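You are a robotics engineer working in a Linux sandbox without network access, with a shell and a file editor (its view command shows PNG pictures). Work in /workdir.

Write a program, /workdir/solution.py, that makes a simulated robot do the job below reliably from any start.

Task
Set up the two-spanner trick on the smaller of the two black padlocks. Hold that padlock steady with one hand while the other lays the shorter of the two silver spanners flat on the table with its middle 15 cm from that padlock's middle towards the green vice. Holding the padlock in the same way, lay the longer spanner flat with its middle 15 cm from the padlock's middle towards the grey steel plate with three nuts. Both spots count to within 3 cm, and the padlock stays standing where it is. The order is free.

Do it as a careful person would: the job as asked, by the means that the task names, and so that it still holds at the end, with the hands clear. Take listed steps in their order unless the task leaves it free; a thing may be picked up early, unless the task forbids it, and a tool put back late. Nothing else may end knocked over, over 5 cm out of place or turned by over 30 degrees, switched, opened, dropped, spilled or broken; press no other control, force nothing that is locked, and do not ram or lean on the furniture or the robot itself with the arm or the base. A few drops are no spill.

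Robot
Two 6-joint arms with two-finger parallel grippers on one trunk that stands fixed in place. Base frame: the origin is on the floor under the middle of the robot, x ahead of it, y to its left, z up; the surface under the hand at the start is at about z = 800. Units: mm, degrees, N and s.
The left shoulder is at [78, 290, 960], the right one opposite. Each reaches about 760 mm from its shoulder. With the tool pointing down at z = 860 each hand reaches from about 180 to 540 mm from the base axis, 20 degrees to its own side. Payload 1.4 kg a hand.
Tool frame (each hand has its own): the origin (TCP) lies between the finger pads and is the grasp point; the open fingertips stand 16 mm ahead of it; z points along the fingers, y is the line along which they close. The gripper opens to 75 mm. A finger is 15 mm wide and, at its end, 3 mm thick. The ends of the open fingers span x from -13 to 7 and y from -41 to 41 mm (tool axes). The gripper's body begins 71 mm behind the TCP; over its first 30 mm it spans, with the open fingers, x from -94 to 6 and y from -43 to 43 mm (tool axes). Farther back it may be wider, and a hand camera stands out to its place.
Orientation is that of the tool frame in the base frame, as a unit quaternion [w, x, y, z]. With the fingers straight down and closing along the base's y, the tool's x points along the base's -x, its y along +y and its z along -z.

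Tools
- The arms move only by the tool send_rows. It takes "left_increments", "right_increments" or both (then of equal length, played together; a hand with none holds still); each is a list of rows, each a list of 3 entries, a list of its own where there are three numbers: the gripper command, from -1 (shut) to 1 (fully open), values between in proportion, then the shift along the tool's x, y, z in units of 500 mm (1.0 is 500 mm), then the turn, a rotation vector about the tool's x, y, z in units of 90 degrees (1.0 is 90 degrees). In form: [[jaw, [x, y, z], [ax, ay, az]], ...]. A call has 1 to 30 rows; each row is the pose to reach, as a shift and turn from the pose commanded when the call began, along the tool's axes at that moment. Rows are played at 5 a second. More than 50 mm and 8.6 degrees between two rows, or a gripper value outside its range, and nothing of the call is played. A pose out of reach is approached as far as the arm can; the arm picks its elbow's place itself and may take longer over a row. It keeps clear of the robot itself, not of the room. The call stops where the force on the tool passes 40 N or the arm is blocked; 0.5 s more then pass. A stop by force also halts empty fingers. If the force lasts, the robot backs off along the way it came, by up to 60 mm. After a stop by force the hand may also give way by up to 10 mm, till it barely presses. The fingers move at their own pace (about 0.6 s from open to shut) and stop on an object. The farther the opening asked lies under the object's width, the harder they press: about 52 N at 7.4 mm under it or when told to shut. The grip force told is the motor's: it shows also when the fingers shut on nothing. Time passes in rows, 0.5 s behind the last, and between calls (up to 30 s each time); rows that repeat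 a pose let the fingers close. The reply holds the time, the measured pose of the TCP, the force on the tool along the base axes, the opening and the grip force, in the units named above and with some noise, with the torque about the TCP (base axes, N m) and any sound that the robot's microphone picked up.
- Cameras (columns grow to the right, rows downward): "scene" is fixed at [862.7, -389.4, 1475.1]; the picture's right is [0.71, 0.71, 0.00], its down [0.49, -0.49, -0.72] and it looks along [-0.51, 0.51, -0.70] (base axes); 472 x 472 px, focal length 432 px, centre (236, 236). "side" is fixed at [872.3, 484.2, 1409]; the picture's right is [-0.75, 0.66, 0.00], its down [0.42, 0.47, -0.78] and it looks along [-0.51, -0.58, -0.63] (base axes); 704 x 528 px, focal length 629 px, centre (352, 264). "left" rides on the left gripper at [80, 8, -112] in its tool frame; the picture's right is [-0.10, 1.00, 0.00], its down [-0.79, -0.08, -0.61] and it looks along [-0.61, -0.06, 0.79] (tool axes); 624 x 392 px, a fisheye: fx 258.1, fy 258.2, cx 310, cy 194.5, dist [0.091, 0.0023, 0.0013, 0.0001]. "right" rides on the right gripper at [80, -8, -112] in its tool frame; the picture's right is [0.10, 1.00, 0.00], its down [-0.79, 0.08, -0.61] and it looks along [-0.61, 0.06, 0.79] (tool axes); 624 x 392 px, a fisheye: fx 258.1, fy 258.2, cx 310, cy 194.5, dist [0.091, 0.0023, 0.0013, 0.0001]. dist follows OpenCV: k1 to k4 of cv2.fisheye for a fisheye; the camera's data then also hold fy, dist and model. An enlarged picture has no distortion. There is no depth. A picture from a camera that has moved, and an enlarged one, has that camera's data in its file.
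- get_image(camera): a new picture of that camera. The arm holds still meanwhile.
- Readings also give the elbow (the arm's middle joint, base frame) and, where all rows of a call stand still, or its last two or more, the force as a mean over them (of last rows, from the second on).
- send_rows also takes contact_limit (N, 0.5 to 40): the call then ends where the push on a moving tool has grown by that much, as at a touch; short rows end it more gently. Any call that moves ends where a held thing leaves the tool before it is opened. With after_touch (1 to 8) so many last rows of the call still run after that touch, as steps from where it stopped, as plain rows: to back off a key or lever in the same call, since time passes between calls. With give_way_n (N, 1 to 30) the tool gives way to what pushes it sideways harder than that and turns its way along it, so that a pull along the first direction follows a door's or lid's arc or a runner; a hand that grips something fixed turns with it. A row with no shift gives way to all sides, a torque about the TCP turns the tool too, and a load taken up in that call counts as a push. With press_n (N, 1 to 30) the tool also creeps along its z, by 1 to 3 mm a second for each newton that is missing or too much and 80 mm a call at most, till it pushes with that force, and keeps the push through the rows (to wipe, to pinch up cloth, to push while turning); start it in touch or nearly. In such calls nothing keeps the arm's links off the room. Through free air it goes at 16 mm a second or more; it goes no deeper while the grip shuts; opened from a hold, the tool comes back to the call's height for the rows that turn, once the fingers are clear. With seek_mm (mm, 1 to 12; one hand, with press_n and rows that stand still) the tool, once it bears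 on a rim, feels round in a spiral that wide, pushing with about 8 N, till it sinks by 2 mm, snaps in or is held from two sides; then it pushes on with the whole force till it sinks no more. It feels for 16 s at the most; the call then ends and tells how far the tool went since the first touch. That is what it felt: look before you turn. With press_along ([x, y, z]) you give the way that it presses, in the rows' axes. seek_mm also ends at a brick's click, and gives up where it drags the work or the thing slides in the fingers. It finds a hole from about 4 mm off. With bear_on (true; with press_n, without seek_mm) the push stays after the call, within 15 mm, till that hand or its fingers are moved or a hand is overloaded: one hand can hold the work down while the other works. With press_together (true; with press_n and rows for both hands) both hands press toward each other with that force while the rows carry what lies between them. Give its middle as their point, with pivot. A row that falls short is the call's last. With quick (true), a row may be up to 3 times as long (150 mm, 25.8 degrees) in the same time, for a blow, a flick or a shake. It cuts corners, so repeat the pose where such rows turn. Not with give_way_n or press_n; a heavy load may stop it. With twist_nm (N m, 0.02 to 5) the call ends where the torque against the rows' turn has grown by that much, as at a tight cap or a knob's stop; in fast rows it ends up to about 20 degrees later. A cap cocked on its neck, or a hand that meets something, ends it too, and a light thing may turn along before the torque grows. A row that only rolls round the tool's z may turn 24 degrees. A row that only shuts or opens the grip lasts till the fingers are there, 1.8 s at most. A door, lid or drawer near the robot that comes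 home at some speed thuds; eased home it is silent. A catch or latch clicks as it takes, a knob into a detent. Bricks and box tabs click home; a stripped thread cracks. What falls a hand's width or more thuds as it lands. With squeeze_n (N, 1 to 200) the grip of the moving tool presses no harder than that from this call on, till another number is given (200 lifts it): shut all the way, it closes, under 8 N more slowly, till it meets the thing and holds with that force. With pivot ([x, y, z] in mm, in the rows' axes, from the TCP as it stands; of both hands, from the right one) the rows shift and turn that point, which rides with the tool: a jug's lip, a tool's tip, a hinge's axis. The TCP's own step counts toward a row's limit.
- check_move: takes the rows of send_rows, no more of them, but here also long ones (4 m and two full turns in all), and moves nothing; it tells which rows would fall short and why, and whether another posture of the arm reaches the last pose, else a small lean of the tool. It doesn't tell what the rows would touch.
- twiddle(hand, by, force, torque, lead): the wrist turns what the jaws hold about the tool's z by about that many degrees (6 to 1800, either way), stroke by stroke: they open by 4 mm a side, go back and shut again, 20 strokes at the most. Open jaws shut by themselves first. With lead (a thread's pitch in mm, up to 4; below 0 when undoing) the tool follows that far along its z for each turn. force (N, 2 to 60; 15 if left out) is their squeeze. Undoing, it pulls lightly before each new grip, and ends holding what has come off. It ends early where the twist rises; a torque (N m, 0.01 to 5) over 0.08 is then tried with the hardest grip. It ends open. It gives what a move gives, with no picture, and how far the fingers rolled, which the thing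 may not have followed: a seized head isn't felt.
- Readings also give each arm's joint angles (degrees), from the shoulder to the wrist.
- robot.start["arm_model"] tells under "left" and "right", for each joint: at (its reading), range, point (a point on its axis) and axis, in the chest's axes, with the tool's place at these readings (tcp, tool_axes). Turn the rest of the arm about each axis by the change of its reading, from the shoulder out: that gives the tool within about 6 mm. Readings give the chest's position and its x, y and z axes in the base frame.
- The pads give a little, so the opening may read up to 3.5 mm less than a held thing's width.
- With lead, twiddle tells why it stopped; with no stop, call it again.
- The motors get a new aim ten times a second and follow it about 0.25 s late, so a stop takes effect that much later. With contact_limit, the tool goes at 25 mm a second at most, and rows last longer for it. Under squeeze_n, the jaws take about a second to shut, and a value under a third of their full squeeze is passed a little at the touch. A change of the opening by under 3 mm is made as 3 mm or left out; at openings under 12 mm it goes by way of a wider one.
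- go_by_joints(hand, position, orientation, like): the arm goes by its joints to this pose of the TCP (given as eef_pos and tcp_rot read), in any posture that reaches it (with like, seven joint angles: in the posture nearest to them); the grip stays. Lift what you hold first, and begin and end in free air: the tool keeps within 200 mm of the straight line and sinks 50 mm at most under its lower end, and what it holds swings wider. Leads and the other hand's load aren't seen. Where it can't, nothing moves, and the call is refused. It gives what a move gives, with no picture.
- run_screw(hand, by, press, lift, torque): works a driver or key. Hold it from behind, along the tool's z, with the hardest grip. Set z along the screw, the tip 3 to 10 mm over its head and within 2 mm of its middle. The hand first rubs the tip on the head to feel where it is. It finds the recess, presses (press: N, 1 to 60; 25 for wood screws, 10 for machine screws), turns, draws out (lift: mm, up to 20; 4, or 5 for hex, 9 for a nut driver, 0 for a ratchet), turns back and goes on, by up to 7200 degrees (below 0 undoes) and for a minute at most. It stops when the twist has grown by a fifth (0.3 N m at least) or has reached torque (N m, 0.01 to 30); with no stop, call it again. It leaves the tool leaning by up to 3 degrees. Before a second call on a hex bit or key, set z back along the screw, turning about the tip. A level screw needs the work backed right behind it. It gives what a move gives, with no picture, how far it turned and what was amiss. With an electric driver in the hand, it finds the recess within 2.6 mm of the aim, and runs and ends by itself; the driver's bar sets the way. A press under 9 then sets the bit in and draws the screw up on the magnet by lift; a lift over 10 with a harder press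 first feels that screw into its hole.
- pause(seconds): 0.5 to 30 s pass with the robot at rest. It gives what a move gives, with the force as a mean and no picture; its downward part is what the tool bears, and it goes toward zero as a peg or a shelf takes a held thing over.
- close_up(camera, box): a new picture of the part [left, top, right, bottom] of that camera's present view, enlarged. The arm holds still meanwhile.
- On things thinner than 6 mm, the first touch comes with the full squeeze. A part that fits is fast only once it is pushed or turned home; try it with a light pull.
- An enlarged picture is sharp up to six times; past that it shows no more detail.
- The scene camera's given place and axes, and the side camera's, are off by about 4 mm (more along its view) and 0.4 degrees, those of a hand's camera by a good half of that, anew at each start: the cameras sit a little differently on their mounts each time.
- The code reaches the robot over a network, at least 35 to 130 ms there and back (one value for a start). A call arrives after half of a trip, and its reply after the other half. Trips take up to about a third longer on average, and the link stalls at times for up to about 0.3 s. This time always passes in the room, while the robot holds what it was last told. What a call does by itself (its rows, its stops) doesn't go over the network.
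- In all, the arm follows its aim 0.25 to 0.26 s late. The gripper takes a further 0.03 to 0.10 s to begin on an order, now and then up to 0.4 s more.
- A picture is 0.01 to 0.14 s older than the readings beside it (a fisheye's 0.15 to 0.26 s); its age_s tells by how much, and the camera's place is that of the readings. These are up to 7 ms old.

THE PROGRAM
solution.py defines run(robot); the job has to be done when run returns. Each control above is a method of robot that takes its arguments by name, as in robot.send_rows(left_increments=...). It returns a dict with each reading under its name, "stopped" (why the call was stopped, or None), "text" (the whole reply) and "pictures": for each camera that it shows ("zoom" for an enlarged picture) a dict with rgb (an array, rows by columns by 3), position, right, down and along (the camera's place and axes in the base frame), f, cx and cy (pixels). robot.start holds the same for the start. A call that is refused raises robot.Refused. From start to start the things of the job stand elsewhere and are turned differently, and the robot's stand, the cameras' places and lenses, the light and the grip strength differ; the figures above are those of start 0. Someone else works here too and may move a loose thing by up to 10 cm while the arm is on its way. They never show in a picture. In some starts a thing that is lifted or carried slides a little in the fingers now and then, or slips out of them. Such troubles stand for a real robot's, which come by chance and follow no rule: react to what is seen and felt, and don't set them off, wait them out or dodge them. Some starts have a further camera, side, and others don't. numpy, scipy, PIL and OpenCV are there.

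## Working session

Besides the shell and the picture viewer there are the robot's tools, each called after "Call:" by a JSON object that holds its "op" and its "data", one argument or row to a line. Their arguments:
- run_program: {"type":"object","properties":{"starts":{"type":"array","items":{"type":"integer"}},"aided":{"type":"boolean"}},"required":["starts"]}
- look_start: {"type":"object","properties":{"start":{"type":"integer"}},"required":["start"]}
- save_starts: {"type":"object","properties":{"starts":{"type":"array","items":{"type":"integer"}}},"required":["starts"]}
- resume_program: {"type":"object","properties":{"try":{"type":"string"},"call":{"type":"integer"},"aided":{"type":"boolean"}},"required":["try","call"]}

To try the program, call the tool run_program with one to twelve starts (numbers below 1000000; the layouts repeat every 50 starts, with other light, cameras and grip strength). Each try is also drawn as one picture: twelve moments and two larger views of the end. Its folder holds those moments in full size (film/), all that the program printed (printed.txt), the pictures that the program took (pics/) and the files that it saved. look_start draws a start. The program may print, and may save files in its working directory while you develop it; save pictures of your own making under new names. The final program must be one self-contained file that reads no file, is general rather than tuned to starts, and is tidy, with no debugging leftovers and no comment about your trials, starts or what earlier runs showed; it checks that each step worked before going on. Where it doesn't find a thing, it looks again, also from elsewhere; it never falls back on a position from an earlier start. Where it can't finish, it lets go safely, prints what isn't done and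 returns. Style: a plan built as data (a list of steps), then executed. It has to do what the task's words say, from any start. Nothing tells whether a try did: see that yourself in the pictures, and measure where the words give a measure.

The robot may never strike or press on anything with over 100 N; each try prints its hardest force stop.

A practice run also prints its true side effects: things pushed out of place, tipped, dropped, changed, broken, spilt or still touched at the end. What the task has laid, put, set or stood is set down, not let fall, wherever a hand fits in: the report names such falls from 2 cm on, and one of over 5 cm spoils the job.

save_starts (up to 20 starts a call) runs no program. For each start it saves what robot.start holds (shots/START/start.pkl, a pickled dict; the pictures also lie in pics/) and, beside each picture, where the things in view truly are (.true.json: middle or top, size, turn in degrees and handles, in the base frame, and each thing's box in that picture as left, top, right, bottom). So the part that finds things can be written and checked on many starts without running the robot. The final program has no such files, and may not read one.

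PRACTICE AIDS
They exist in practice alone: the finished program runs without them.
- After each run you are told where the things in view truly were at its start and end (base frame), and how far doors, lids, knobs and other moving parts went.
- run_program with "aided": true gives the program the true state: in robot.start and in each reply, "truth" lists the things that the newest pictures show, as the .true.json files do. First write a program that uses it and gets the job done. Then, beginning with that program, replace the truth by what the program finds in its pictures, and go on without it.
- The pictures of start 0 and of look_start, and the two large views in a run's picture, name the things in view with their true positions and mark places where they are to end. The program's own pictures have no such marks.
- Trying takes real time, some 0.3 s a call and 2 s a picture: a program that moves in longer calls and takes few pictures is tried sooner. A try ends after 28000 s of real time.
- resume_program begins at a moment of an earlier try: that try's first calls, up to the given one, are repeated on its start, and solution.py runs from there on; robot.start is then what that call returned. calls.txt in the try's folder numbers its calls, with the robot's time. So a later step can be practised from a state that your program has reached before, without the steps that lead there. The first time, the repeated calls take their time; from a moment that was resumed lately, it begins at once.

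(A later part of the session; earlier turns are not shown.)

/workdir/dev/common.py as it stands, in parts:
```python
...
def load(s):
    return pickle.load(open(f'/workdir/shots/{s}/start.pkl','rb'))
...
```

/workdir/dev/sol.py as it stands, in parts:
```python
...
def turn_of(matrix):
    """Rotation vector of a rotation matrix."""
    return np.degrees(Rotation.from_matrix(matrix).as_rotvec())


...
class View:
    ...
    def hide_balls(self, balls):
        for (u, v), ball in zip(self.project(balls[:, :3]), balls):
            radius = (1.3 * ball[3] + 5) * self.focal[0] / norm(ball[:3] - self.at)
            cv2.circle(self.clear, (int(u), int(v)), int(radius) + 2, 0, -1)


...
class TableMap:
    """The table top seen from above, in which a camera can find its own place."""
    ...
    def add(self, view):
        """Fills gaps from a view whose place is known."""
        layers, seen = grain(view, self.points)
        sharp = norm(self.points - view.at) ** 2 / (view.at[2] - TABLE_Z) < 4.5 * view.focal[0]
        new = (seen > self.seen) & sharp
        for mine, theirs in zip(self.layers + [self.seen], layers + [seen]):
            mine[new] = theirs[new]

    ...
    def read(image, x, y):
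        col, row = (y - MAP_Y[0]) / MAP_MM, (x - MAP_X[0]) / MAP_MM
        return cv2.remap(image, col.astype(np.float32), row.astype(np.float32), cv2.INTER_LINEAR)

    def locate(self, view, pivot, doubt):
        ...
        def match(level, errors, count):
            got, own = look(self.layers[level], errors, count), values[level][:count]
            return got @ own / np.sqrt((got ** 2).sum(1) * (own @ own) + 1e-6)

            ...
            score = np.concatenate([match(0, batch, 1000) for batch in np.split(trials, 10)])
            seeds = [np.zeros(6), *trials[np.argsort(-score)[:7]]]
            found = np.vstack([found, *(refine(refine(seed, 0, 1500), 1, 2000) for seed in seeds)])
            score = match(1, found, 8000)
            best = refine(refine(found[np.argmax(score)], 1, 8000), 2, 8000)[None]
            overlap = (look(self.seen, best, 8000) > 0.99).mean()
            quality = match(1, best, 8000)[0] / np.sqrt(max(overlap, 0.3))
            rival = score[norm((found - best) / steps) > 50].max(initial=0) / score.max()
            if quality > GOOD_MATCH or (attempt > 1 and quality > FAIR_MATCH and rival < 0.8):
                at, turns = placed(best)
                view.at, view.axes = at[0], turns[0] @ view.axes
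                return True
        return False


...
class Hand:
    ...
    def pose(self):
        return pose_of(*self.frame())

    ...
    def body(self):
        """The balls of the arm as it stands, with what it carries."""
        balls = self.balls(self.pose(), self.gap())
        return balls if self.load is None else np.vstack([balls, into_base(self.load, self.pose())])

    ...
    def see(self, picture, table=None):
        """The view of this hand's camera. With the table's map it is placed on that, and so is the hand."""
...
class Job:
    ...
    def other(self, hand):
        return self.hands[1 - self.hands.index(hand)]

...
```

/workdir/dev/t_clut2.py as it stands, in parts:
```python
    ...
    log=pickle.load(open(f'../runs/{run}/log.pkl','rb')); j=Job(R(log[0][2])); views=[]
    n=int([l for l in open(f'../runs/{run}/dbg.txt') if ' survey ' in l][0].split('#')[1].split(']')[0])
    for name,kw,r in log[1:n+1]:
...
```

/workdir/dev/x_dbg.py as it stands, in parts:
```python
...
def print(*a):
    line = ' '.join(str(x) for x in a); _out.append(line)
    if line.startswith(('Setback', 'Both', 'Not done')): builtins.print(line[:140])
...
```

```bash
cd /workdir/dev; cat p5_hand.py p6_job.py; cat x_dbg.py
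```

```text
# Steering a hand

EMPTY = 4.0
FINGERTIPS = np.array([[5.2, 39, 11.7], [5.2, -39, 11.7]])


class Hand:
    """One arm, steered in the scene's frame. `slant` and `shift` turn its readings into its true pose."""

    def __init__(self, robot, readings, name):
        self.robot, self.readings, self.name, self.side = robot, readings, name, SIDES[name]
        self.slant, self.shift = np.eye(3), np.zeros(3)
        self.placed, self.mount_errors = False, []
        self.opening = OPEN
        self.load = None

    def frame(self):
        w, x, y, z = self.readings[self.name + "_tcp_rot"]
        axes = Rotation.from_quat([x, y, z, w]).as_matrix()
        return self.readings[self.name + "_eef_pos"] + self.shift, self.slant @ axes

    def pose(self):
        return pose_of(*self.frame())

    def gap(self):
        return self.readings[self.name + "_finger_gap"]

    def mirrored(self, pose):
        """This hand's counterpart of a pose of the left hand."""
        return np.array(pose, float) * [1, self.side, 1, self.side, 1, self.side]

    def bearing(self, xy):
        """The direction from the shoulder to a place."""
        x, y = xy - (arm_base(self.side) + self.shift)[:2]
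        return np.degrees(np.arctan2(y, x))

    def balls(self, poses, gap):
        arm = posture(self.side, poses[..., :3] - self.shift, axes_of(poses))[2] + np.append(self.shift, 0)
        return np.concatenate([into_base(gripper_balls(gap), poses), arm], -2)

    def body(self):
        """The balls of the arm as it stands, with what it carries."""
        balls = self.balls(self.pose(), self.gap())
        return balls if self.load is None else np.vstack([balls, into_base(self.load, self.pose())])

    def send(self, poses, **options):
        """Plays poses as rows. They count from the measured pose, which makes up for the arm's sag."""
        for first in range(0, len(poses), 30):
            place, axes = self.frame()
            rows = [[2 * self.opening / OPEN - 1, ((pose[:3] - place) @ self.slant.T @ axes / 500).tolist(),
                     (turn_of(axes.T @ axes_of(pose)) / 90).tolist()] for pose in poses[first:first + 30]]
            self.readings.update(self.robot.send_rows(**{self.name + "_increments": rows}, **options))
            if self.load is not None and self.gap() < EMPTY:
                raise Mishap(f"the spanner slipped out of the {self.name} hand")
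            if self.readings["stopped"]:
                raise Setback(f"the {self.name} arm was stopped: {self.readings['stopped']}")

    def move(self, *way, step=30.0):
        """Goes through poses at about `step` mm a row."""
        way = np.array([self.pose(), *way])
        change = np.diff(way, axis=0)
        rows = np.cumsum([0, *np.maximum(norm(change[:, :3]), 4.5 * np.abs(change[:, 3:]).sum(1)) / step + 1e-6])
        at = np.linspace(0, rows[-1], int(rows[-1]) + 2)[1:]
        self.send([*np.transpose([np.interp(at, rows, values) for values in way.T]), way[-1]])

    def settle(self, pose, within=1.5, step=7.0):
        """Goes to a pose and works off what friction leaves over. Returns the mm still missing."""
        self.move(pose, step=step)
        for attempt in range(8):
            if norm(self.pose()[:3] - pose[:3]) < within + 0.4 * attempt:
                break
            self.move(pose, step=step)
        return norm(self.pose()[:3] - pose[:3])

    def grip(self, opening, **options):
        """Opens or shuts the fingers in place and returns their gap."""
        self.opening = opening
        self.send([self.pose()] * 4, **options)
        return self.gap()

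    def press(self, force, seconds=2.4, **options):
        """Feels its way straight down until it pushes with that force."""
        down = np.array([0, 0, -1.0]) @ self.frame()[1]
        self.send([self.pose()] * round(5 * seconds), press_n=force, press_along=down.tolist(), **options)

    def gauge(self, view):
        """Learns from the fingertips in a picture how far the camera sits off its given place."""
        place, axes = self.readings[self.name + "_eef_pos"], self.slant.T @ self.frame()[1]
        tips = place + FINGERTIPS @ axes.T
        seen = [find_fingertip(view, pixel) for pixel in view.project(tips)]
        if self.gap() > OPEN - 0.5 and all(pixel is not None for pixel in seen):
            fit = optimize.least_squares(lambda error: (view.project(tips - axes @ error) - seen).ravel(), np.zeros(3))
            if fit.cost < 0.3 and norm(fit.x) < 11:
                self.mount_errors.append(fit.x)

    def see(self, picture, table=None):
        """The view of this hand's camera. With the table's map it is placed on that, and so is the hand."""
        view, (place, axes) = View(picture, self.name), self.frame()
        self.gauge(view)
        read_place = place - self.shift
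        mount = view.at - read_place + self.slant.T @ axes @ np.median(self.mount_errors or [np.zeros(3)], 0)
        view.at, view.axes = place + self.slant @ mount, self.slant @ view.given_axes
        for corners in gripper_corners(self.gap()):
            view.hide(place + corners @ axes.T, 4)
        view.placed = table is not None and table.locate(view, place, 1.0 if self.placed else 3.0)
        self.placed |= view.placed
        self.slant = view.axes @ view.given_axes.T
        self.shift = view.at - self.slant @ mount - read_place
        return view
# The job

ERRANDS = {"short spanner": "vice", "long spanner": "plate"}
SPOT_DISTANCE = 150.0
CLOSE_ENOUGH = 16.0
TOUCH_N, BEAR_N, PINCH_N, GRASP_N = 3, 5, 12, 200
MOST_MISHAPS, MOST_SETBACKS = 15, 7
REST = (290, 300, 1010, 0, 5, 0)
LOOKOUTS = [REST, (390, 300, 1060, 5, 25, 0), (380, 190, 1040, -20, 15, 0),
            (300, 400, 1040, -15, 10, 0), (330, 400, 1080, 25, 30, 0)]


def size_pair(sightings):
    """The smaller and the larger of two like things, each from its best sighting."""
    ranked = sorted(sightings, key=lambda thing: -thing.match)
    for other in ranked[1:]:
        if norm(other.xy - ranked[0].xy) > 25 and abs(np.log(other.length / ranked[0].length)) > 0.08:
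            return sorted((ranked[0], other), key=lambda thing: thing.length)
    return []


class Job:
    def __init__(self, robot):
        self.robot = robot
        self.readings = dict(robot.start)
        self.hands = [Hand(robot, self.readings, name) for name in SIDES]
        self.table = TableMap(View(robot.start["pictures"]["scene"]))
        self.things, self.clutter, self.laid = {}, [], set()
        self.tries = Counter()
        self.errand = self.lay_offset = None
        self.holder = self.hold_marks = None
        for hand in self.hands:
            view = hand.see(robot.start["pictures"][hand.name], self.table)
            if view.placed:
                self.table.add(view)

    def other(self, hand):
        return self.hands[1 - self.hands.index(hand)]

    def room(self, hand, *ignored, other_arm=None):
        things = [thing for name, thing in self.things.items() if name not in ignored] + self.clutter
        return Room(hand, things, self.other(hand).body() if other_arm is None else other_arm)

    def spot(self, name):
        middle = self.things["padlock"].xy
        towards = self.things[ERRANDS[name]].xy - middle
        return middle + SPOT_DISTANCE * towards / norm(towards)

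    def lay_pose(self, name):
        return self.lay_offset + np.pad(self.spot(name), (0, 4))

    def on_spot(self, name):
        return norm(self.things[name].xy - self.spot(name)) <= CLOSE_ENOUGH

    def unfinished(self):
        return [name for name in ERRANDS if not (name in self.laid and self.on_spot(name))]

    # Looking

    def look(self, hand, locate=True):
        self.readings.update(self.robot.pause(seconds=0.5))
        view = hand.see(self.robot.get_image(camera=hand.name)["pictures"][hand.name], self.table if locate else None)
        view.hide_balls(self.other(hand).body())
        return view

    def overview(self):
        view = View(self.robot.get_image(camera="scene")["pictures"]["scene"])
        for hand in self.hands:
            view.hide_balls(hand.body())
        return view

    def close_up(self, view, xy):
        """An enlarged view of a place, from the camera that has just taken that view."""
        middle = view.project(on_table(xy, 16))
        half = max(70 * view.focal[0] / norm(on_table(xy) - view.at), 25)
        box = np.clip([middle - half, middle + half], 0, view.clear.shape[::-1]).astype(int).ravel().tolist()
        return view.enlarged(self.robot.close_up(camera=view.camera, box=box)["pictures"]["zoom"])

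    def views(self, hands):
        return [view for view in (*map(self.look, hands), self.overview()) if view.placed]

    def survey(self):
        """Looks from one place after another until all things are found, and ends at rest."""
        spanners, padlocks, views = [], [], []
        for lookout in LOOKOUTS:
            for hand in self.hands:
                self.travel(hand, hand.mirrored(lookout))
            for view in self.views(self.hands):
                views.append(view)
                self.table.add(view)
                spanners += find_spanners(view)
                for xy in find_black_spots(view):
                    if all(norm(xy - padlock.xy) > 30 for padlock in padlocks):
                        padlocks += filter(None, [measure_padlock(self.close_up(view, xy), xy)])
                for name, thing in (("vice", find_vice(view)), ("plate", find_plate(view))):
                    if thing and (name not in self.things or thing.match > self.things[name].match):
                        self.things[name] = thing
            found = dict([*zip(ERRANDS, size_pair(spanners)), *zip(["padlock"], size_pair(padlocks))])
            missing = [name for name in ("padlock", *ERRANDS) if name not in found]
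            missing += [name for name in ERRANDS.values() if name not in self.things]
            if not missing:
                break
        self.things.update(found)
        self.clutter = find_clutter(views, self.things.values()) + size_pair(padlocks)[1:]
        for hand in self.hands:
            self.rest(hand)
        if missing:
            raise Setback("not found: " + ", ".join(missing))

    def find_again(self, hand, name):
        """Looks for a spanner that isn't where it was: from where the hand is, then from farther off."""
        before, (other,) = self.things[name], [self.things[key] for key in ERRANDS if key != name]
        for lookout in (hand.pose(), *map(hand.mirrored, LOOKOUTS[:2])):
            self.travel(hand, lookout)
            alike = [spanner for view in self.views([hand]) for spanner in find_spanners(view)
                     if abs(spanner.length - before.length) < abs(spanner.length - other.length)
                     and norm(spanner.xy - other.xy) > 25]
            if alike:
                self.things[name] = replace(max(alike, key=lambda spanner: spanner.match), length=before.length)
                return
        raise Setback(f"the {name} is out of sight")

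    def sight_spanner(self, hand, name):
        """Notes where the hand's camera sees the spanner, and returns how far off it was expected.
        Where glare hides it, the last sight stands."""
        before = self.things[name]
        seen = fit_spanner(self.look(hand), before)
        change = norm(seen.xy - before.xy) + abs(wrap(seen.yaw - before.yaw))
        if seen.match > 0.5:
            self.things[name] = seen
            return change
        if np.isnan(seen.match) and change < 20:
            return 0.0
        raise Mishap(f"the {name} isn't where it was")

    def sight_padlock(self, hand, locate=True):
        """Like sight_spanner. Where the view isn't placed on the table, it is the hand's place that
        is corrected, by the padlock's place and size in the picture."""
        view, before = self.look(hand, locate), self.things["padlock"]
        seen = fit_padlock(view, before, "yaw", "length") if view.placed else fit_padlock(view, before, "rise")
        error = on_table(before.xy) - on_table(seen.xy, seen.rise)
        if seen.match < 0.5 or norm(error) > (35 if locate else 12) or abs(seen.length / PADLOCK_SIZE[0] - 1) > 0.12:
            raise Setback("the padlock isn't where it was")
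        if view.placed:
            self.things["padlock"] = seen
        else:
            hand.shift = hand.shift + error
        return norm(error)

    def approach(self, hand, sight, plan):
        """Brings the hand over the first pose that `plan` gives, takes a sight from there and plans
        anew, until both stay as they are. Returns that plan."""
        poses = plan()
        for _ in range(4):
            self.travel(hand, above(hand, poses[0], HOVER))
            change, poses = sight(), plan()
            if change < 15 and norm(above(hand, poses[0], HOVER) - hand.pose()) < 35:
                return poses
        raise Setback(f"the {hand.name} hand doesn't get a steady sight")

    # Steps

    def travel(self, hand, goal):
        if norm(goal - hand.pose()) > 12:
            hand.move(*plan_route(self.room(hand), hand.pose(), goal))
            hand.settle(goal, within=8)

    def rest(self, hand):
        self.travel(hand, hand.mirrored(REST))

    def hold(self, hand):
        """Pinches the padlock or bears on it, after centring the hand by sight on the way down."""
        pose, = self.approach(hand, lambda: self.sight_padlock(hand),
                              lambda: plan_hold(self.room(hand, "padlock"), self.things["padlock"])[1])
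        if is_flat(pose):
            hand.grip(0)
        ready = lifted(pose, 7 * is_flat(pose))
        for stage in (above(hand, pose, 30), ready):
            hand.settle(stage, within=3)
            self.sight_padlock(hand, locate=False)
        if hand.settle(ready, within=3 if is_flat(pose) else 1.2) > 6:
            raise Setback("the hand didn't get to the padlock")
        if is_flat(pose):
            hand.press(BEAR_N, seconds=5, bear_on=True)
            self.sight_padlock(hand, locate=False)
            held = -7 < hand.pose()[2] - pose[2] < 4
        else:
            padlock = self.things["padlock"]
            width = np.ptp(padlock_outline(72) @ heading(pose[3] + 90 - padlock.yaw))
            held = -4 < hand.grip(0, squeeze_n=PINCH_N) - width < 2.5
        if not held:
            raise Setback("the hand doesn't hold the padlock")
        self.holder, self.hold_marks = hand, (hand.gap(), hand.pose()[2])

    def check_hold(self):
        gap, height = self.hold_marks
        if abs(self.holder.gap() - gap) > 2.5 or abs(self.holder.pose()[2] - height) > 8:
            raise Setback("the hold on the padlock was lost")

    def take(self, hand, name, holder_arm):
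        def plan():
            rooms = self.room(hand, name), self.room(hand, name, other_arm=holder_arm)
            return plan_grasp(*rooms, self.things[name], self.spot(name))[1]

        self.errand = hand, name
        self.laid.discard(name)
        pick, lay = self.approach(hand, lambda: self.sight_spanner(hand, name), plan)
        aimed_at = self.things[name].xy
        hand.opening = PICK_GAP
        hand.settle(above(hand, pick, 25), within=4)
        if self.sight_spanner(hand, name) > 12:
            raise Mishap(f"the {name} has moved")
        spanner = self.things[name]
        pick[:2] += spanner.xy - aimed_at
        hand.settle(lifted(pick, 5), within=2.5)
        hand.press(TOUCH_N)
        if not 0.05 < hand.grip(0, squeeze_n=GRASP_N) / spanner.length < 0.1:
            raise Mishap(f"the fingers didn't close on the {name}'s handle")
        hand.load = into_tool(spanner_balls(spanner), pick)
        self.lay_offset = lay - np.pad(self.spot(name), (0, 4))
        hand.settle(lifted(pick, 0.7 * CARRY), within=4)

    def carry(self, hand, name, holder_arm):
        """Carries the spanner low over the table to its spot; short of it while the padlock isn't held."""
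        goal = lifted(self.lay_pose(name))
        if self.holder is None:
            goal = plan_wait(self.room(hand, name, other_arm=holder_arm), hand.pose(), self.lay_pose(name), hand.load)
        way = plan_route(self.room(hand, name), hand.pose(), goal, hand.load)
        for leg in np.array_split(way, 1 + int(norm(goal - hand.pose()) / 80)):
            hand.move(*leg, step=20)

    def lay(self, hand, name):
        """Sets the spanner down while the padlock is held, and looks at where it lies."""
        self.look(hand)
        hand.settle(lifted(self.lay_pose(name), 7), within=3)
        self.check_hold()
        self.things[name] = replace(self.things[name], xy=self.spot(name), yaw=self.lay_offset[3])
        self.release(hand)
        self.check_hold()
        self.sight_spanner(hand, name)
        if not self.on_spot(name):
            raise Mishap(f"the {name} lies beside its spot")
        self.laid.add(name)

    def release(self, hand):
        """Sets down what the hand carries, opens the fingers if they hold anything, and draws them up."""
        carrying, hand.load = hand.load is not None, None
        if hand is self.holder:
            self.holder = None
        if hand.opening == 0 and hand.gap() > EMPTY:
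            if carrying:
                hand.press(TOUCH_N)
            hand.grip(min(hand.gap() + 23, OPEN))
        pose = hand.pose()
        if pose[2] < TABLE_Z + HOVER + PADLOCK_TOP * is_flat(pose):
            hand.settle(above(hand, pose, HOVER), within=10)
        hand.opening = OPEN

    def let_go(self):
        """Frees both hands, the holding one last, whatever state they are in."""
        for hand in sorted(self.hands, key=lambda hand: (hand is self.holder, hand.load is None)):
            for action in (self.release, self.release, self.rest):
                try:
                    action(hand)
                except (Setback, self.robot.Refused) as trouble:
                    print("Setback:", trouble)

    # Plans

    def steps(self, layer, name, early):
        """The cost and the steps of laying a spanner with one hand. With `early` it is picked up before
        the other hand holds the padlock."""
        spanner, holder = self.things[name], self.other(layer)
        cost, holder_arm, hold = 0, holder.body(), []
        if self.holder is None:
            cost, (pose,) = plan_hold(self.room(holder, "padlock"), self.things["padlock"])
            holder_arm, hold = holder.balls(pose, PADLOCK_SIZE[0]), [(self.hold, holder)]
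        lay_room = self.room(layer, name, other_arm=holder_arm)
        pick_room = self.room(layer, name) if early else lay_room
        grasp_cost, (pick, lay) = plan_grasp(pick_room, lay_room, spanner, self.spot(name))
        load = into_tool(spanner_balls(spanner), pick)
        stop = plan_wait(lay_room, pick, lay, load) if early else lifted(pick)
        plan_route(pick_room, lifted(pick), stop, load)
        plan_route(lay_room, stop, lifted(lay), load)
        take, carry = (self.take, layer, name, holder_arm), (self.carry, layer, name, holder_arm)
        steps = [take, carry, *hold] if early else [*hold, take]
        steps += [carry, (self.lay, layer, name), (self.rest, layer), (self.release, holder), (self.rest, holder)]
        return cost + grasp_cost, steps

    def plan(self):
        """The steps that lay one more spanner: by the hand on the side of its spot if that can be done,
        and rather in a new way than in one that was tried already."""
        if self.holder:
            return self.steps(*self.errand, early=False)[1]
        for name in sorted(self.unfinished(), key=lambda name: self.tries[name, False] + self.tries[name, True]):
            leftward = (self.spot(name) - self.things["padlock"].xy)[1]
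            for layer in sorted(self.hands, key=lambda hand: -hand.side * leftward):
                plans = []
                for early in (False, True):
                    with suppress(Setback):
                        cost, steps = self.steps(layer, name, early)
                        plans.append((cost + 3 * early + 6 * self.tries[name, early], early, steps))
                if plans:
                    _, early, steps = min(plans)
                    self.tries[name, early] += 1
                    return steps
        raise Setback("there is no clear way to lay the " + " or the ".join(self.unfinished()))


def execute(steps):
    for action, *details in steps:
        action(*details)


def run(robot):
    job = Job(robot)
    preparation, mishaps, setbacks = [(job.survey,)], 0, 0
    while mishaps <= MOST_MISHAPS and setbacks <= MOST_SETBACKS:
        try:
            execute(preparation)
            if not job.unfinished():
                print("Both spanners lie on their spots.")
                return
            mishaps += len(job.laid & set(job.unfinished()))
            execute(job.plan())
            preparation = [(job.survey,)]
        except (Setback, robot.Refused) as trouble:
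            print("Setback:", trouble)
            mishap = isinstance(trouble, Mishap)
            mishaps, setbacks = mishaps + mishap, setbacks + (not mishap)
            if mishap and job.holder:
                preparation = [(job.release, job.errand[0]), (job.find_again, *job.errand)]
            else:
                preparation = [(job.let_go,), (job.survey,)]
    job.let_go()
    print("Not done:", ", ".join(f"the {name} isn't laid on its spot" for name in job.unfinished()) or "the last check")
import pickle, time
np.set_printoptions(precision=1, suppress=True, linewidth=200)
class Spy:
    def __init__(s, robot):
        s.r = robot; s.start = robot.start; s.Refused = robot.Refused; s.log = [('start', {}, robot.start)]
    def __getattr__(s, name):
        def call(**kw):
            out = getattr(s.r, name)(**kw); s.log.append((name, kw, out)); return out
        return call
    def save(s): pickle.dump(s.log, open('log.pkl', 'wb'))

import builtins
_out = []
def print(*a):
    line = ' '.join(str(x) for x in a); _out.append(line)
    if line.startswith(('Setback', 'Both', 'Not done')): builtins.print(line[:140])
def _short(t): return f"({t.xy[0]:.0f},{t.xy[1]:.0f} y{t.yaw:.0f} {t.length:.0f}x{t.width:.0f} m{t.match:.2f})"
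def _wrap(cls, name, after):
    f = getattr(cls, name)
    def g(self, *a, **k):
        out = f(self, *a, **k); after(self, out, *a); return out
    g.__name__ = name; setattr(cls, name, g)
_T = lambda j: f"[{j.readings['time_s']:.0f}s #{len(j.robot.log)-1}]"
_wrap(Job, 'survey', lambda j, o: print(_T(j), 'survey', {k: _short(v) for k, v in j.things.items()}, 'clutter', [_short(c) for c in j.clutter if c.xy[0] < 800]))
_wrap(Job, 'look', lambda j, v, h, *a: print(_T(j), '   look', h.name, v.placed, turn_of(h.slant), h.shift, 'at', h.pose()))
_wrap(Job, 'approach', lambda j, o, h, n, p: print(_T(j), '  approach', h.name, np.array(o).round(1).tolist()))
_wrap(Job, 'sight_padlock', lambda j, o, h, *a: print(_T(j), f'    sight padlock {o:.1f}', _short(j.things['padlock']), h.shift))
_wrap(Job, 'sight_spanner', lambda j, o, h, n: print(_T(j), f'    sight {n} {o:.1f}', _short(j.things[n]), 'spot', j.spot(n)))
_wrap(Job, 'find_again', lambda j, o, h, n: print(_T(j), '  find again', _short(j.things[n])))
_wrap(Job, 'plan', lambda j, o: print(_T(j), 'plan', [s[0].__name__ + ':' + s[1].name[0] for s in o]))
for _n in ('hold', 'take', 'carry', 'release', 'lay'):
    _wrap(Job, _n, lambda j, o, h, *a, n=_n: print(_T(j), n, h.name, h.pose(), 'gap', h.gap(), j.readings[h.name + '_gripper_force']))
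_wrap(Hand, 'settle', lambda h, o, p: print(f'      settle {h.name}', h.pose() - p))
_mp = measure_padlock
def measure_padlock(view, xy):
    f = fit_padlock(view, Thing(xy, 0.0, *PADLOCK_SIZE), "yaw", "length"); print('    zoom', view.camera, xy, _short(f), f'{f.length:.1f}', view.rgb.shape)
    return f if f.match > 0.9 and 0.9 < f.length / PADLOCK_SIZE[0] < 1.35 else None
_run = run
def run(robot):
    robot = Spy(robot)
    try: _run(robot)
    finally:
        robot.save()
        for i, (n, kw, r) in enumerate(robot.log):
            for l in r.get('text', '').split('\n'):
                if i and l and not l.startswith(('left_', 'right_', 'chest', 'time', 'taken', 'stops so')) and 'of its own' not in l and 'joints allow' not in l: print('NOTE', i, l[:170])
        open('dbg.txt', 'w').write('\n'.join(_out) + '\n')
```

```bash
cd /workdir; ls runs | tail -15; grep -n -E "look|survey|Setback|zoom|plan" runs/017_start344/dbg.txt | sed -n 1,200p | cut -c1-260 | tail -60; cat dev/t_sp.py dev/t_pics.py dev/chk.py
```

```text
016_start330
016_start333
016_start335
017_start322
017_start336
017_start337
017_start338
017_start339
017_start341
017_start342
017_start344
017_start345
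017_start347
017_start348
017_start349
4:[14s #8]    look right True [ 0.1 -3.2 -3.6] [-7.4 -3.1  2.3] at [ 289.1 -301.9 1010.6    0.3    5.3   -0.5]
5:    zoom left [607.4 -86.7] (609,-84 y90 38x15 m0.00) 37.8 (624, 624, 3)
6:    zoom left [ 711.3 -396.7] (707,-391 y-88 45x18 m0.97) 44.6 (624, 624, 3)
7:    zoom left [ 731.2 -511.5] (762,-538 y20 14x6 m0.76) 14.1 (624, 624, 3)
8:    zoom scene [612.1 -73.5] (611,-80 y-83 32x13 m0.86) 31.9 (472, 472, 3)
11:[41s #19]    look left True [-1.8  2.8 -3.8] [-3.9 -0.6 -3.5] at [ 392.7  302.6 1056.     4.2   24.8    1.1]
12:[43s #21]    look right True [ 1.4 -3.1 -3.2] [-7.8 -1.9  7.1] at [ 390.9 -298.6 1065.2   -4.6   24.7    1.4]
13:    zoom left [608.9 -82.4] (609,-84 y90 38x15 m1.00) 37.8 (624, 624, 3)
14:    zoom left [ 726.8 -513. ] (740,-539 y19 12x5 m0.69) 12.1 (624, 624, 3)
15:    zoom right [ 706.3 -536.4] (744,-539 y17 12x5 m0.72) 12.1 (624, 624, 3)
16:    zoom scene [290.3 298.3] (225,282 y5 137x54 m0.00) 137.5 (472, 472, 3)
19:[64s #30] survey {'vice': '(607,581 y0 200x200 m1.00)', 'plate': '(564,-598 y-90 249x80 m0.98)', 'short spanner': '(376,85 y89 182x36 m0.92)', 'long spanner': '(412,-530 y89 205x41 m0.94)', 'padlock': '(609,-84 y90 38x15 m1.00)'} clutter ['(527,787 y-90 82x
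20:[64s #30] plan ['hold:r', 'take:l', 'carry:l', 'lay:l', 'rest:l', 'release:r', 'rest:r']
22:[76s #34]    look right True [ 2.8 -2.3 -2.9] [-8.2 -0.2  4.6] at [586.  -90.8 899.1   0.7  36.3   1.3]
26:[82s #37]    look right False [ 2.8 -2.3 -2.9] [-8.2 -0.2  4.6] at [596.9 -86.6 863.3   0.   37.2   0.2]
29:[86s #40]    look right False [ 2.8 -2.3 -2.9] [-7.5 -0.4  3.8] at [604.4 -83.7 829.7   0.   36.8  -0.1]
34:[105s #51]    look left True [-1.2  1.9 -2.9] [-0.8  1.9 -3.1] at [360.3 105.9 888.  -90.8  31.    1.1]
38:[111s #55]    look left True [-1.1  1.8 -2.9] [ 0.1  2.8 -3.1] at [371.7  96.  842.8 -90.8  31.8   0.4]
44:[128s #66]    look left True [-0.2  2.5 -3.9] [-1.9  5.6 -8.3] at [602.6  75.1 828.6 -46.5  30.6   0.3]
48:[143s #76]    look left True [ 0.1  2.4 -3.7] [-0.4  7.6 -9.2] at [593.8  81.8 885.1 -44.9  33.4   1.3]
55:[160s #84]    look left True [-3.2  2.  -3. ] [-4.  -3.4 -0.2] at [ 284.4  288.5 1019.8    0.8    5.6   -3.5]
56:[161s #86]    look right True [ 0.3 -3.3 -3.6] [-7.1 -2.4  2.6] at [ 288.6 -302.5 1011.4   -0.7    6.4   -2.2]
57:    zoom left [606.6 -83.7] (608,-83 y-90 38x15 m1.00) 37.8 (624, 624, 3)
58:    zoom left [ 731.1 -512.6] (762,-538 y21 14x6 m0.78) 14.3 (624, 624, 3)
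59:    zoom left [ 710.3 -395.2] (707,-391 y-88 45x18 m0.98) 44.6 (624, 624, 3)
62:[181s #96]    look left True [-1.8  2.7 -4. ] [-4.1 -2.4 -3.6] at [ 390.   301.2 1056.     3.9   24.2    1.6]
63:[182s #98]    look right True [ 1.4 -3.1 -3.4] [-7.6 -3.   7. ] at [ 390.9 -300.4 1063.9   -4.6   24.7    1.3]
64:    zoom left [549.6 132.6] (566,133 y-77 0x0 m0.00) 0.0 (624, 624, 3)
65:    zoom left [629.8 224.3] (644,230 y41 4x2 m0.00) 4.1 (624, 624, 3)
66:    zoom left [ 727.9 -512.5] (742,-540 y35 17x7 m0.64) 16.9 (624, 624, 3)
67:    zoom left [905.7 238.8] (923,229 y-53 50x20 m0.47) 50.3 (624, 624, 3)
68:    zoom right [ 705.  -537.7] (739,-540 y18 11x4 m0.71) 11.2 (624, 624, 3)
71:[207s #108] survey {'vice': '(607,581 y0 200x200 m1.00)', 'plate': '(562,-600 y-90 252x78 m0.99)', 'short spanner': '(613,67 y-46 181x36 m0.91)', 'long spanner': '(413,-530 y89 205x41 m0.94)', 'padlock': '(608,-83 y-90 38x15 m1.00)'} clutter ['(572,781 y-90
72:[207s #108] plan ['hold:l', 'take:r', 'carry:r', 'lay:r', 'rest:r', 'release:l', 'rest:l']
74:[220s #112]    look left True [ 3.3  3.2 -4. ] [  3.    8.9 -15.8] at [573.6 -47.3 892.   -8.8  52.2   4.1]
78:[227s #116]    look left False [ 3.3  3.2 -4. ] [  3.    8.9 -15.8] at [589.9 -72.9 864.9  -7.   52.3  -0.6]
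81:[230s #119]    look left False [ 3.3  3.2 -4. ] [  3.8  10.1 -17. ] at [602.2 -82.2 833.5  -7.1  52.4  -0.7]
86:[245s #125]    look right True [-0.7 -4.6 -2.8] [ -3.4 -11.7   3.8] at [ 400.1 -521.6  883.9  -90.7   28.3    1.8]
90:[251s #129]    look right True [-0.7 -4.6 -3.1] [ -4.3 -14.    3. ] at [ 404.9 -526.9  841.8  -91.4   27.5    0.2]
96:[274s #143]    look right True [ 1.9 -3.1 -3.2] [-6.  -3.7  3.4] at [ 589.4 -218.8  834.8  -27.8   24.9    2. ]
100:[289s #153]    look right True [ 2.  -3.2 -3. ] [-5.9 -1.8  4.4] at [ 576.1 -231.   887.   -27.6   29.2    1.3]
107:[306s #161]    look left True [-2.1  1.4 -2.6] [-3.6 -2.  -2.6] at [ 280.3  288.  1028.4    1.3    6.9   -5.7]
108:[308s #163]    look right True [ 0.3 -3.3 -3.6] [-6.9 -2.7  1.9] at [ 288.7 -301.7 1010.7   -0.6    5.8   -1.8]
109:    zoom left [602.1 -68.9] (603,-68 y90 37x15 m1.00) 36.8 (624, 624, 3)
110:    zoom left [ 698.2 -359.8] (696,-357 y-88 43x17 m0.98) 42.7 (624, 624, 3)
111:    zoom right [ 578.3 -693.5] (523,-645 y36 61x24 m0.00) 60.8 (624, 624, 3)
112:    zoom scene [ 710.9 -385.7] (710,-390 y-78 45x18 m0.93) 45.4 (472, 472, 3)
114:[327s #170] survey {'vice': '(607,581 y0 200x200 m1.00)', 'plate': '(562,-600 y-90 252x78 m0.99)', 'short spanner': '(589,-203 y-28 190x38 m0.68)', 'long spanner': '(597,-229 y-28 210x42 m0.94)', 'padlock': '(603,-68 y90 37x15 m1.00)'} clutter ['(616,63 y-
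115:Setback: there is no clear way to lay the short spanner
120:[339s #172]    look left True [-3.4  2.2 -3. ] [-3.4 -4.1  0.5] at [ 290.8  298.2 1013.1   -0.2    4.2   -1.3]
121:[340s #174]    look right True [ 0.3 -3.3 -3.6] [-6.9 -3.5  2.1] at [ 289.2 -302.6 1011.1   -0.8    5.8   -1.8]
122:    zoom left [606.6 -85.8] (608,-85 y-90 38x15 m1.00) 37.8 (624, 624, 3)
123:    zoom left [ 709.8 -394.3] (706,-391 y-88 45x18 m0.97) 44.6 (624, 624, 3)
124:    zoom left [ 734.4 -512.6] (762,-538 y19 14x6 m0.77) 13.9 (624, 624, 3)
127:[360s #184]    look left True [-1.8  2.8 -3.8] [-4.  -0.4 -3.5] at [ 390.2  304.6 1056.6    4.2   24.4    1.9]
128:[361s #186]    look right True [ 1.3 -3.  -3.2] [-7.3 -1.6  7.5] at [ 390.6 -297.8 1065.5   -4.5   24.7    1. ]
129:    zoom left [549.3 133.3] (565,136 y-87 -0x-0 m0.00) -0.0 (624, 624, 3)
130:    zoom left [ 726.6 -513.9] (741,-540 y35 13x5 m0.70) 12.9 (624, 624, 3)
131:    zoom right [ 706.9 -536.8] (744,-539 y21 11x4 m0.73) 11.2 (624, 624, 3)
134:[381s #194] survey {'vice': '(607,581 y0 200x200 m1.00)', 'plate': '(562,-600 y-90 252x78 m0.99)', 'short spanner': '(613,67 y-46 180x36 m0.90)', 'long spanner': '(597,-229 y-28 209x42 m0.94)', 'padlock': '(608,-85 y-90 38x15 m1.00)'} clutter ['(573,768 y8
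from common import *
from sol import *
import sys,os
class R: 
    def __init__(s,d): s.start=d
run=sys.argv[1]; n=int(sys.argv[2])
s=int(run.split('start')[1]); T=truth(s%50); tb=np.array(T['wooden table top']['top'][:2])
log=pickle.load(open(f'../runs/{run}/log.pkl','rb')); j=Job(R(log[0][2])); views=[]
for i,(name,kw,r) in enumerate(log[1:n+1],1):
    if name!='close_up': j.readings.update(r)
    if name=='get_image':
        c=kw['camera']
        if c=='scene':
            v=View(r['pictures'][c]); [v.hide_balls(h.body()) for h in j.hands]
        else:
            h=j.hands[c=='right']; v=h.see(r['pictures'][c],j.table); v.hide_balls(j.other(h).body())
        if v.placed: views.append(v); j.table.add(v)
        f=lambda t:f"({t.xy[0]:.0f},{t.xy[1]:.0f} y{t.yaw:.0f} {t.length:.0f} m{t.match:.2f})"
        t=T['nineteen millimetre spanner']
        print(i,c,v.placed,[f(t) for t in find_spanners(v)],'forced',f(fit_spanner(v,Thing(np.array(t['centre'][:2]),90,190,38,8),True)),flush=True)
pickle.dump((tb,T,views),open(f'views/{run}.pkl','wb'))
import pickle,sys,numpy as np,cv2
L=pickle.load(open(f'/workdir/runs/{sys.argv[1]}/log.pkl','rb'))
ims=[]
for i in map(int,sys.argv[2:]):
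    p=list(L[i][2]['pictures'].values())[0]; im=np.zeros((392,624,3),np.uint8); a=p['rgb']
    if a.shape[0]!=392: a=cv2.resize(a,(int(a.shape[1]*392/a.shape[0]),392))
    im[:,:a.shape[1]]=a; cv2.putText(im,str(i),(5,20),0,0.7,(255,255,255),2); ims.append(im)
while len(ims)%3: ims.append(0*ims[0])
cv2.imwrite('o.jpg',np.vstack([np.hstack(ims[k:k+3]) for k in range(0,len(ims),3)])[:,:,::-1])
import sys,numpy as np
from common import truth
# start padx pady shortx shorty longx longy
for line in sys.stdin:
    a=[float(x) for x in line.split()]
    if not a: continue
    T=truth(int(a[0])%50); tb=np.array(T['wooden table top']['top'][:2]); p0=np.array(T['small padlock']['centre'][:2])
    p,s,l=np.reshape(a[1:],(3,2))
    def err(q,goal,p): d=goal-p; return np.linalg.norm(q-p-150*d/np.linalg.norm(d))
    print(int(a[0]),'padlock moved %.0f'%np.linalg.norm(p-p0),'short %.0f/%.0f'%(err(s,tb+[-55,705],p),err(s,tb+[-55,705],p0)),'long %.0f/%.0f'%(err(l,tb+[-105,-440],p),err(l,tb+[-105,-440],p0)))
```

```bash
cd /workdir/dev; python3 t_pics.py 017_start344 84 161 172 163 174 96 && python3 - <<'E'
import pickle
L=pickle.load(open('/workdir/runs/017_start344/log.pkl','rb'))
for i in range(153,175):
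    n,kw,r=L[i]
    print(i,n,{k:(len(v) if isinstance(v,list) else v) for k,v in kw.items()},r.get('time_s'),r.get('left_eef_pos'),r.get('left_tcp_rot'),[ (c,p.get('age_s')) for c,p in r.get('pictures',{}).items()])
E
```

```text
153 get_image {'camera': 'right'} None None None [('right', 0.201)]
154 send_rows {'right_increments': 12} 292.9 [596.7, -92.6, 845.5] [0.461, 0.008, 0.886, -0.041] []
155 send_rows {'right_increments': 3} 294.1 [596.7, -92.7, 845.5] [0.46, 0.009, 0.887, -0.042] []
156 send_rows {'left_increments': 4} 295.7 [596.5, -92.9, 845.5] [0.461, 0.009, 0.886, -0.042] []
157 send_rows {'left_increments': 13} 298.9 [566.2, -70.6, 907.0] [0.456, 0.011, 0.889, -0.042] []
158 send_rows {'left_increments': 17} 303.6 [280.5, 289.7, 1028.6] [0.07, -0.038, 0.997, -0.023] []
159 send_rows {'left_increments': 2} 304.6 [283.9, 289.9, 1030.9] [0.074, -0.035, 0.996, -0.029] []
160 pause {'seconds': 0.5} 305.7 [283.9, 290.0, 1031.0] [0.074, -0.035, 0.996, -0.029] []
161 get_image {'camera': 'left'} None None None [('left', 0.219)]
162 pause {'seconds': 0.5} 308.2 [284.0, 290.0, 1031.0] [0.074, -0.035, 0.996, -0.029] []
163 get_image {'camera': 'right'} None None None [('right', 0.197)]
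164 get_image {'camera': 'scene'} None None None [('scene', 0.071)]
165 close_up {'camera': 'left', 'box': 4} None None None [('zoom', 0.218)]
166 close_up {'camera': 'left', 'box': 4} None None None [('zoom', 0.234)]
167 close_up {'camera': 'right', 'box': 4} None None None [('zoom', 0.201)]
168 close_up {'camera': 'scene', 'box': 4} None None None [('zoom', 0.084)]
169 send_rows {'left_increments': 9} 326.0 [293.8, 300.2, 1011.6] [0.059, -0.016, 0.998, 0.014] []
170 send_rows {'left_increments': 3} 327.2 [293.9, 302.5, 1012.2] [0.055, -0.024, 0.998, 0.019] []
171 pause {'seconds': 0.5} 338.8 [294.2, 302.3, 1012.6] [0.056, -0.024, 0.998, 0.019] []
172 get_image {'camera': 'left'} None None None [('left', 0.22)]
173 pause {'seconds': 0.5} 340.5 [294.2, 302.4, 1012.6] [0.056, -0.024, 0.998, 0.019] []
174 get_image {'camera': 'right'} None None None [('right', 0.191)]
```

View /workdir/dev/o.jpg

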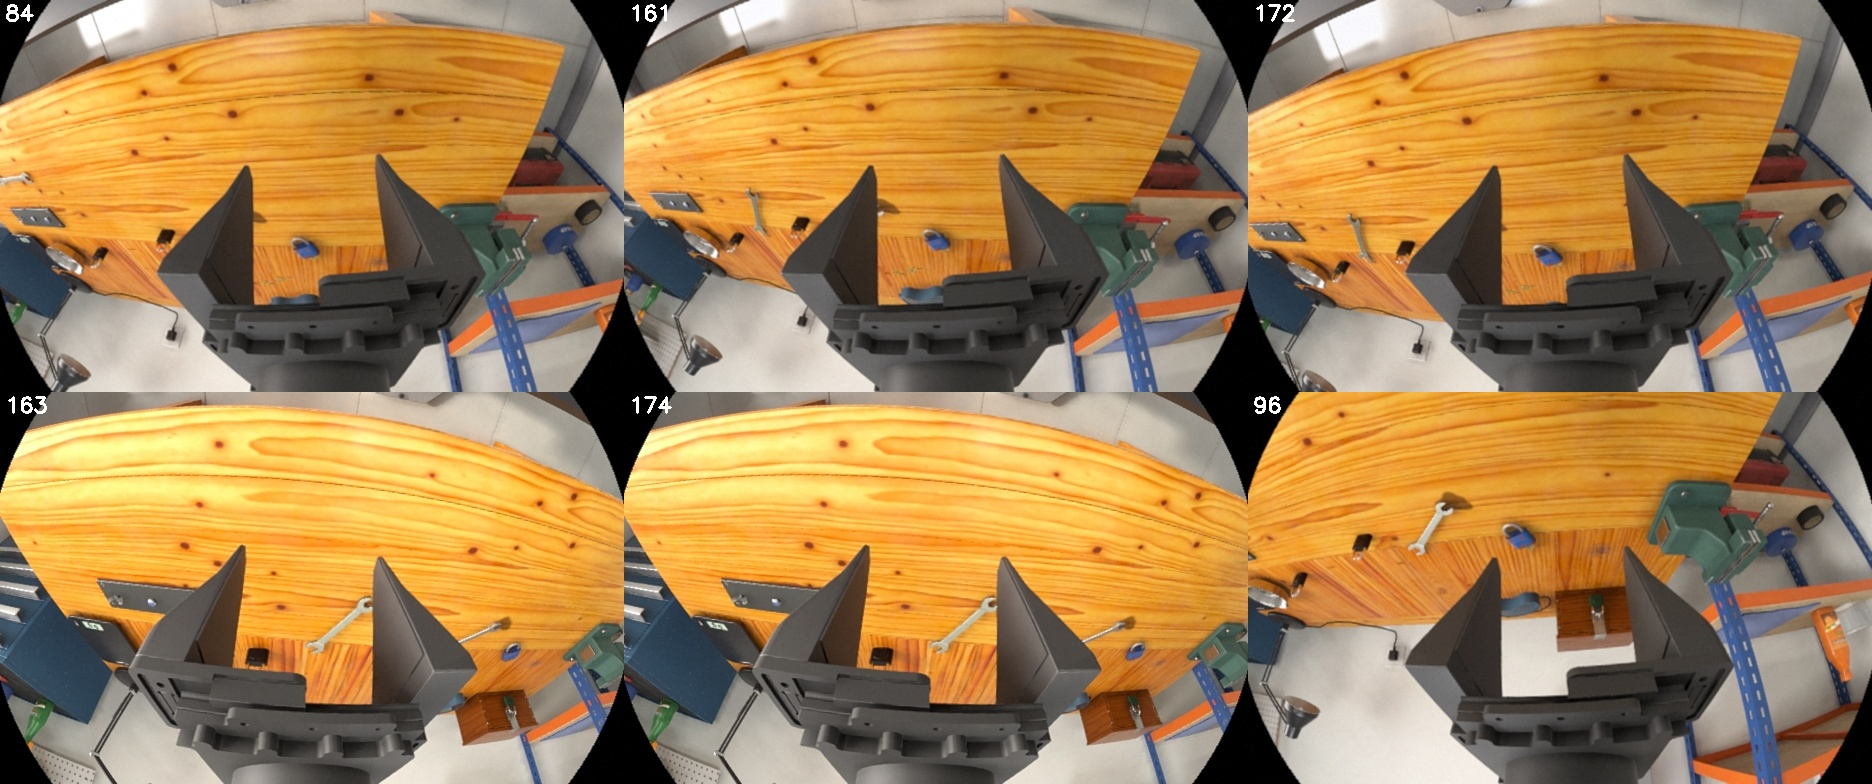

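```bash
cd /workdir/dev; cat replay.py | head -40; cat > t_161.py <<'E'
from common import *
import sol
from sol import *
import sys,inspect,textwrap
np.set_printoptions(precision=2,suppress=True,linewidth=200)
src=textwrap.dedent(inspect.getsource(TableMap.locate))
src=src.replace("        if quality > GOOD","        if sol.VERB: print('   att',attempt,'q',quality,'rival',rival,'ovl',overlap,'best',best[0],'m2',match(2,best,8000),'\\n',np.c_[found,score][-8:])\n        if quality > GOOD")
sol.sol=sol; sol.VERB=False
exec(src,sol.__dict__); TableMap.locate=sol.locate
class R: 
    def __init__(s,d): s.start=d
run=sys.argv[1]; show=list(map(int,sys.argv[2:]))
log=pickle.load(open(f'../runs/{run}/log.pkl','rb')); j=Job(R(log[0][2]))
dbg=open(f'../runs/{run}/dbg.txt').read()
for i,(name,kw,r) in enumerate(log[1:max(show)+1],1):
    if name!='close_up': j.readings.update(r)
    if name=='get_image' and kw['camera']!='scene':
        c=kw['camera']; h=j.hands[c=='right']; sol.VERB=i in show
        loc=f"#{i}]    look {c} True" in dbg
        v=h.see(r['pictures'][c],j.table if loc else None); v.hide_balls(j.other(h).body())
        if v.placed and h.pose()[2]>990: j.table.add(v)
        print(i,c,v.placed,turn_of(h.slant),h.shift,flush=True)
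E
python3 t_161.py 017_start344 84 161 172
```

```text
"""Replays a logged run with its own solution and stores the arguments of the fits."""
import sys,pickle,importlib.util,os,io,contextlib
import numpy as np
class Refused(Exception): pass
class Fake:
    Refused=Refused
    def __init__(s,L): s.L=L; s.i=0; s.start=L[0][2]
    def __getattr__(s,name):
        def call(**kw):
            if s.i+1>=len(s.L) or s.L[s.i+1][0]!=name: raise KeyboardInterrupt
            s.i+=1; return s.L[s.i][2]
        return call
for run in sys.argv[1:]:
    spec=importlib.util.spec_from_file_location('m',f'/workdir/runs/{run}/solution.py'); m=importlib.util.module_from_spec(spec); sys.modules['m']=m; spec.loader.exec_module(m)
    L=pickle.load(open(f'/workdir/runs/{run}/log.pkl','rb')); R=Fake(L); out=[]
    def hook(name):
        f=getattr(m,name)
        def g(view,guess,*a,**k):
            r=f(view,guess,*a,**k)
            if not k and (not out or out[-1][1]!=R.i): out.append((name,R.i,view.at,view.axes,np.packbits(view.clear>0),vars(guess),a,vars(r)))
            return r
        setattr(m,name,g)
    hook('fit_padlock'); hook('fit_spanner')
    m.Job.steps_=m.Job.steps
    R.log=[0]
    try:
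        with contextlib.redirect_stdout(io.StringIO()): m._run(R)
    except KeyboardInterrupt: pass
    pickle.dump(out,open(f'sights/{run}.pkl','wb')); print(run,R.i,len(L),len(out),flush=True)
6 left True [-3.13  2.16 -3.17] [-3.93 -3.6   1.04]
8 right True [ 0.1  -3.18 -3.61] [-7.38 -2.82  2.2 ]
19 left True [-1.8   2.77 -3.79] [-4.04 -0.57 -3.6 ]
21 right True [ 1.4  -3.07 -3.23] [-7.7  -1.77  6.81]
34 right True [ 2.74 -2.24 -2.92] [-8.19 -0.08  4.57]
37 right False [ 2.74 -2.24 -2.92] [-8.19 -0.08  4.57]
40 right False [ 2.74 -2.24 -2.92] [-8.19 -0.08  4.57]
51 left True [-1.21  1.92 -2.87] [-0.79  2.02 -3.1 ]
55 left True [-1.18  1.83 -2.88] [ 0.14  2.92 -3.09]
66 left True [-0.21  2.44 -3.95] [-1.93  5.57 -8.3 ]
76 left True [ 0.05  2.37 -3.69] [-0.45  7.64 -9.27]
   att 0 q 0.9080016064005398 rival 0.29537413 ovl 0.948875 best [ -3.22  -0.31   0.73  -3.68 -11.     8.98] m2 [0.87] 
 [[  1.2   -0.83   2.01  -2.91 -20.39   0.83   0.26]
 [ -2.3    0.05   1.21  -2.18 -16.27   9.84   0.73]
 [ -3.18  -0.27   0.74  -3.49 -11.76   9.     0.88]
 [ -2.24  -0.16   1.23  -2.56 -16.48   8.58   0.72]
 [ -1.59  -0.16   1.58  -2.1  -18.3    7.84   0.61]
 [ -3.18  -0.28   0.74  -3.5  -11.77   8.99   0.88]
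 [ -2.16  -0.26   1.26  -2.88 -16.87   8.19   0.71]
 [ -1.64   0.2    1.55  -1.3  -18.27   9.67   0.62]]
84 left True [-3.17  1.95 -3.02] [-4.13 -3.36 -0.29]
86 right True [ 0.28 -3.32 -3.56] [-7.05 -2.25  2.48]
96 left True [-1.77  2.78 -3.95] [-3.95 -2.37 -3.32]
98 right True [ 1.36 -3.07 -3.38] [-7.7  -3.02  7.11]
112 left True [ 3.26  3.18 -3.95] [  2.93   8.76 -15.78]
116 left False [ 3.26  3.18 -3.95] [  2.93   8.76 -15.78]
119 left False [ 3.26  3.18 -3.95] [  2.93   8.76 -15.78]
125 right True [-0.65 -4.65 -2.79] [ -3.45 -11.66   3.75]
129 right True [-0.66 -4.6  -3.14] [ -4.25 -13.87   2.96]
143 right True [ 1.87 -3.03 -3.2 ] [-6.02 -3.78  3.43]
153 right True [ 2.04 -3.17 -2.97] [-5.89 -1.88  4.57]
   att 0 q 0.27371797569590967 rival 0.74171054 ovl 0.953375 best [-2.03 -2.64  2.75 -4.59 -7.34 -0.28] m2 [0.2] 
 [[ -0.3   -0.48   0.67  -2.48  -5.29  -9.06   0.09]
 [ -1.75  -2.32   2.84  -3.25  -8.61   0.81   0.24]
 [ -1.4   -0.26   1.7    1.51 -15.93  -2.34   0.15]
 [ -0.49  -0.24   3.17   4.08  -0.14   0.74   0.18]
 [  0.81   1.73   1.67   8.79 -10.58  -8.86   0.13]
 [  0.85   1.6    1.2    5.85  -8.37  -7.22   0.1 ]
 [  0.62   2.01   1.17   7.29  -7.29  -6.03   0.1 ]
 [  0.79  -2.74   3.5   -5.1   -7.33  -0.69   0.18]]
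   att 1 q 0.27371797569590967 rival 0.74171054 ovl 0.953375 best [-2.03 -2.64  2.75 -4.59 -7.34 -0.28] m2 [0.2] 
 [[ -0.3   -0.48   0.67  -2.48  -5.29  -9.06   0.09]
 [ -0.67  -3.34   2.23  -7.85  -4.73  -4.32   0.16]
 [ -0.71  -3.39   2.24  -7.63  -5.73  -5.46   0.16]
 [ -0.98  -2.84   3.04  -4.    -0.64  -4.18   0.2 ]
 [ -1.33   1.67   1.12   6.27 -11.76  -0.51   0.1 ]
 [ -2.01  -1.49   1.86  -1.45  -9.12  -4.     0.19]
 [  0.77   1.41   1.     3.67   0.11  -5.6    0.08]
 [  0.7    1.89   1.06   5.88  -4.94  -5.09   0.09]]
   att 2 q 0.4148902488029264 rival 0.9011252 ovl 0.944375 best [-3.77 -2.    2.12 -5.22 -2.93  7.36] m2 [0.36] 
 [[ -0.3   -0.48   0.67  -2.48  -5.29  -9.06   0.09]
 [ -1.69  -0.68   3.61   5.66 -13.89   1.84   0.21]
 [ -3.53  -2.89   2.45  -5.28  -8.76   0.98   0.38]
 [ -2.77  -2.07   1.88  -4.24 -10.69  -0.39   0.23]
 [ -3.16  -3.44   2.72  -4.62  -8.16  -4.74   0.34]
 [ -0.85  -3.22   3.22  -3.52  -5.9   -7.68   0.2 ]
 [ -2.6   -2.12   2.    -5.17  -9.68   2.38   0.23]
 [ -0.99  -3.22   3.19  -3.39  -2.6   -7.94   0.2 ]]
   att 3 q 0.716219321934563 rival 0.6665519 ovl 0.94975 best [ -5.22  -1.     1.47  -5.07 -18.92  15.92] m2 [0.66] 
 [[ -0.3   -0.48   0.67  -2.48  -5.29  -9.06   0.09]
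 [ -4.4   -1.34   1.77  -5.12 -21.09  12.65   0.57]
 [ -3.11  -3.74   3.21  -3.04 -13.99  -7.29   0.33]
 [ -3.14  -3.61   2.76  -4.68  -9.14  -5.71   0.34]
 [ -3.18  -3.24   3.16  -2.4  -14.09  -4.41   0.33]
 [ -2.85  -3.35   3.31  -1.74 -10.9   -6.31   0.3 ]
 [ -2.87  -1.99   2.74  -1.53 -17.09   1.68   0.33]
 [ -1.53  -3.29   3.81  -0.06  -7.81  -8.95   0.22]]
161 left True [-1.96  2.04 -2.59] [ -2.15 -10.15   0.14]
163 right True [ 0.28 -3.32 -3.58] [-6.94 -2.63  1.78]
   att 0 q 0.918072741385616 rival 0.0 ovl 0.988125 best [-1.42  0.2  -0.39 -1.32  5.59  0.26] m2 [0.9] 
 [[-1.42  0.28 -0.38 -1.14  5.75  0.69  0.91]
 [-1.42  0.29 -0.38 -1.13  5.73  0.71  0.91]
 [-1.43  0.28 -0.38 -1.14  5.74  0.69  0.91]
 [-1.42  0.29 -0.38 -1.13  5.73  0.71  0.91]
 [-1.42  0.29 -0.38 -1.13  5.74  0.71  0.91]
 [-1.43  0.29 -0.38 -1.13  5.76  0.72  0.91]
 [-1.42  0.29 -0.37 -1.14  5.71  0.72  0.91]
 [-1.42  0.29 -0.37 -1.14  5.73  0.71  0.91]]
172 left True [-3.38  2.21 -3.  ] [-3.47 -4.57  0.4 ]
```

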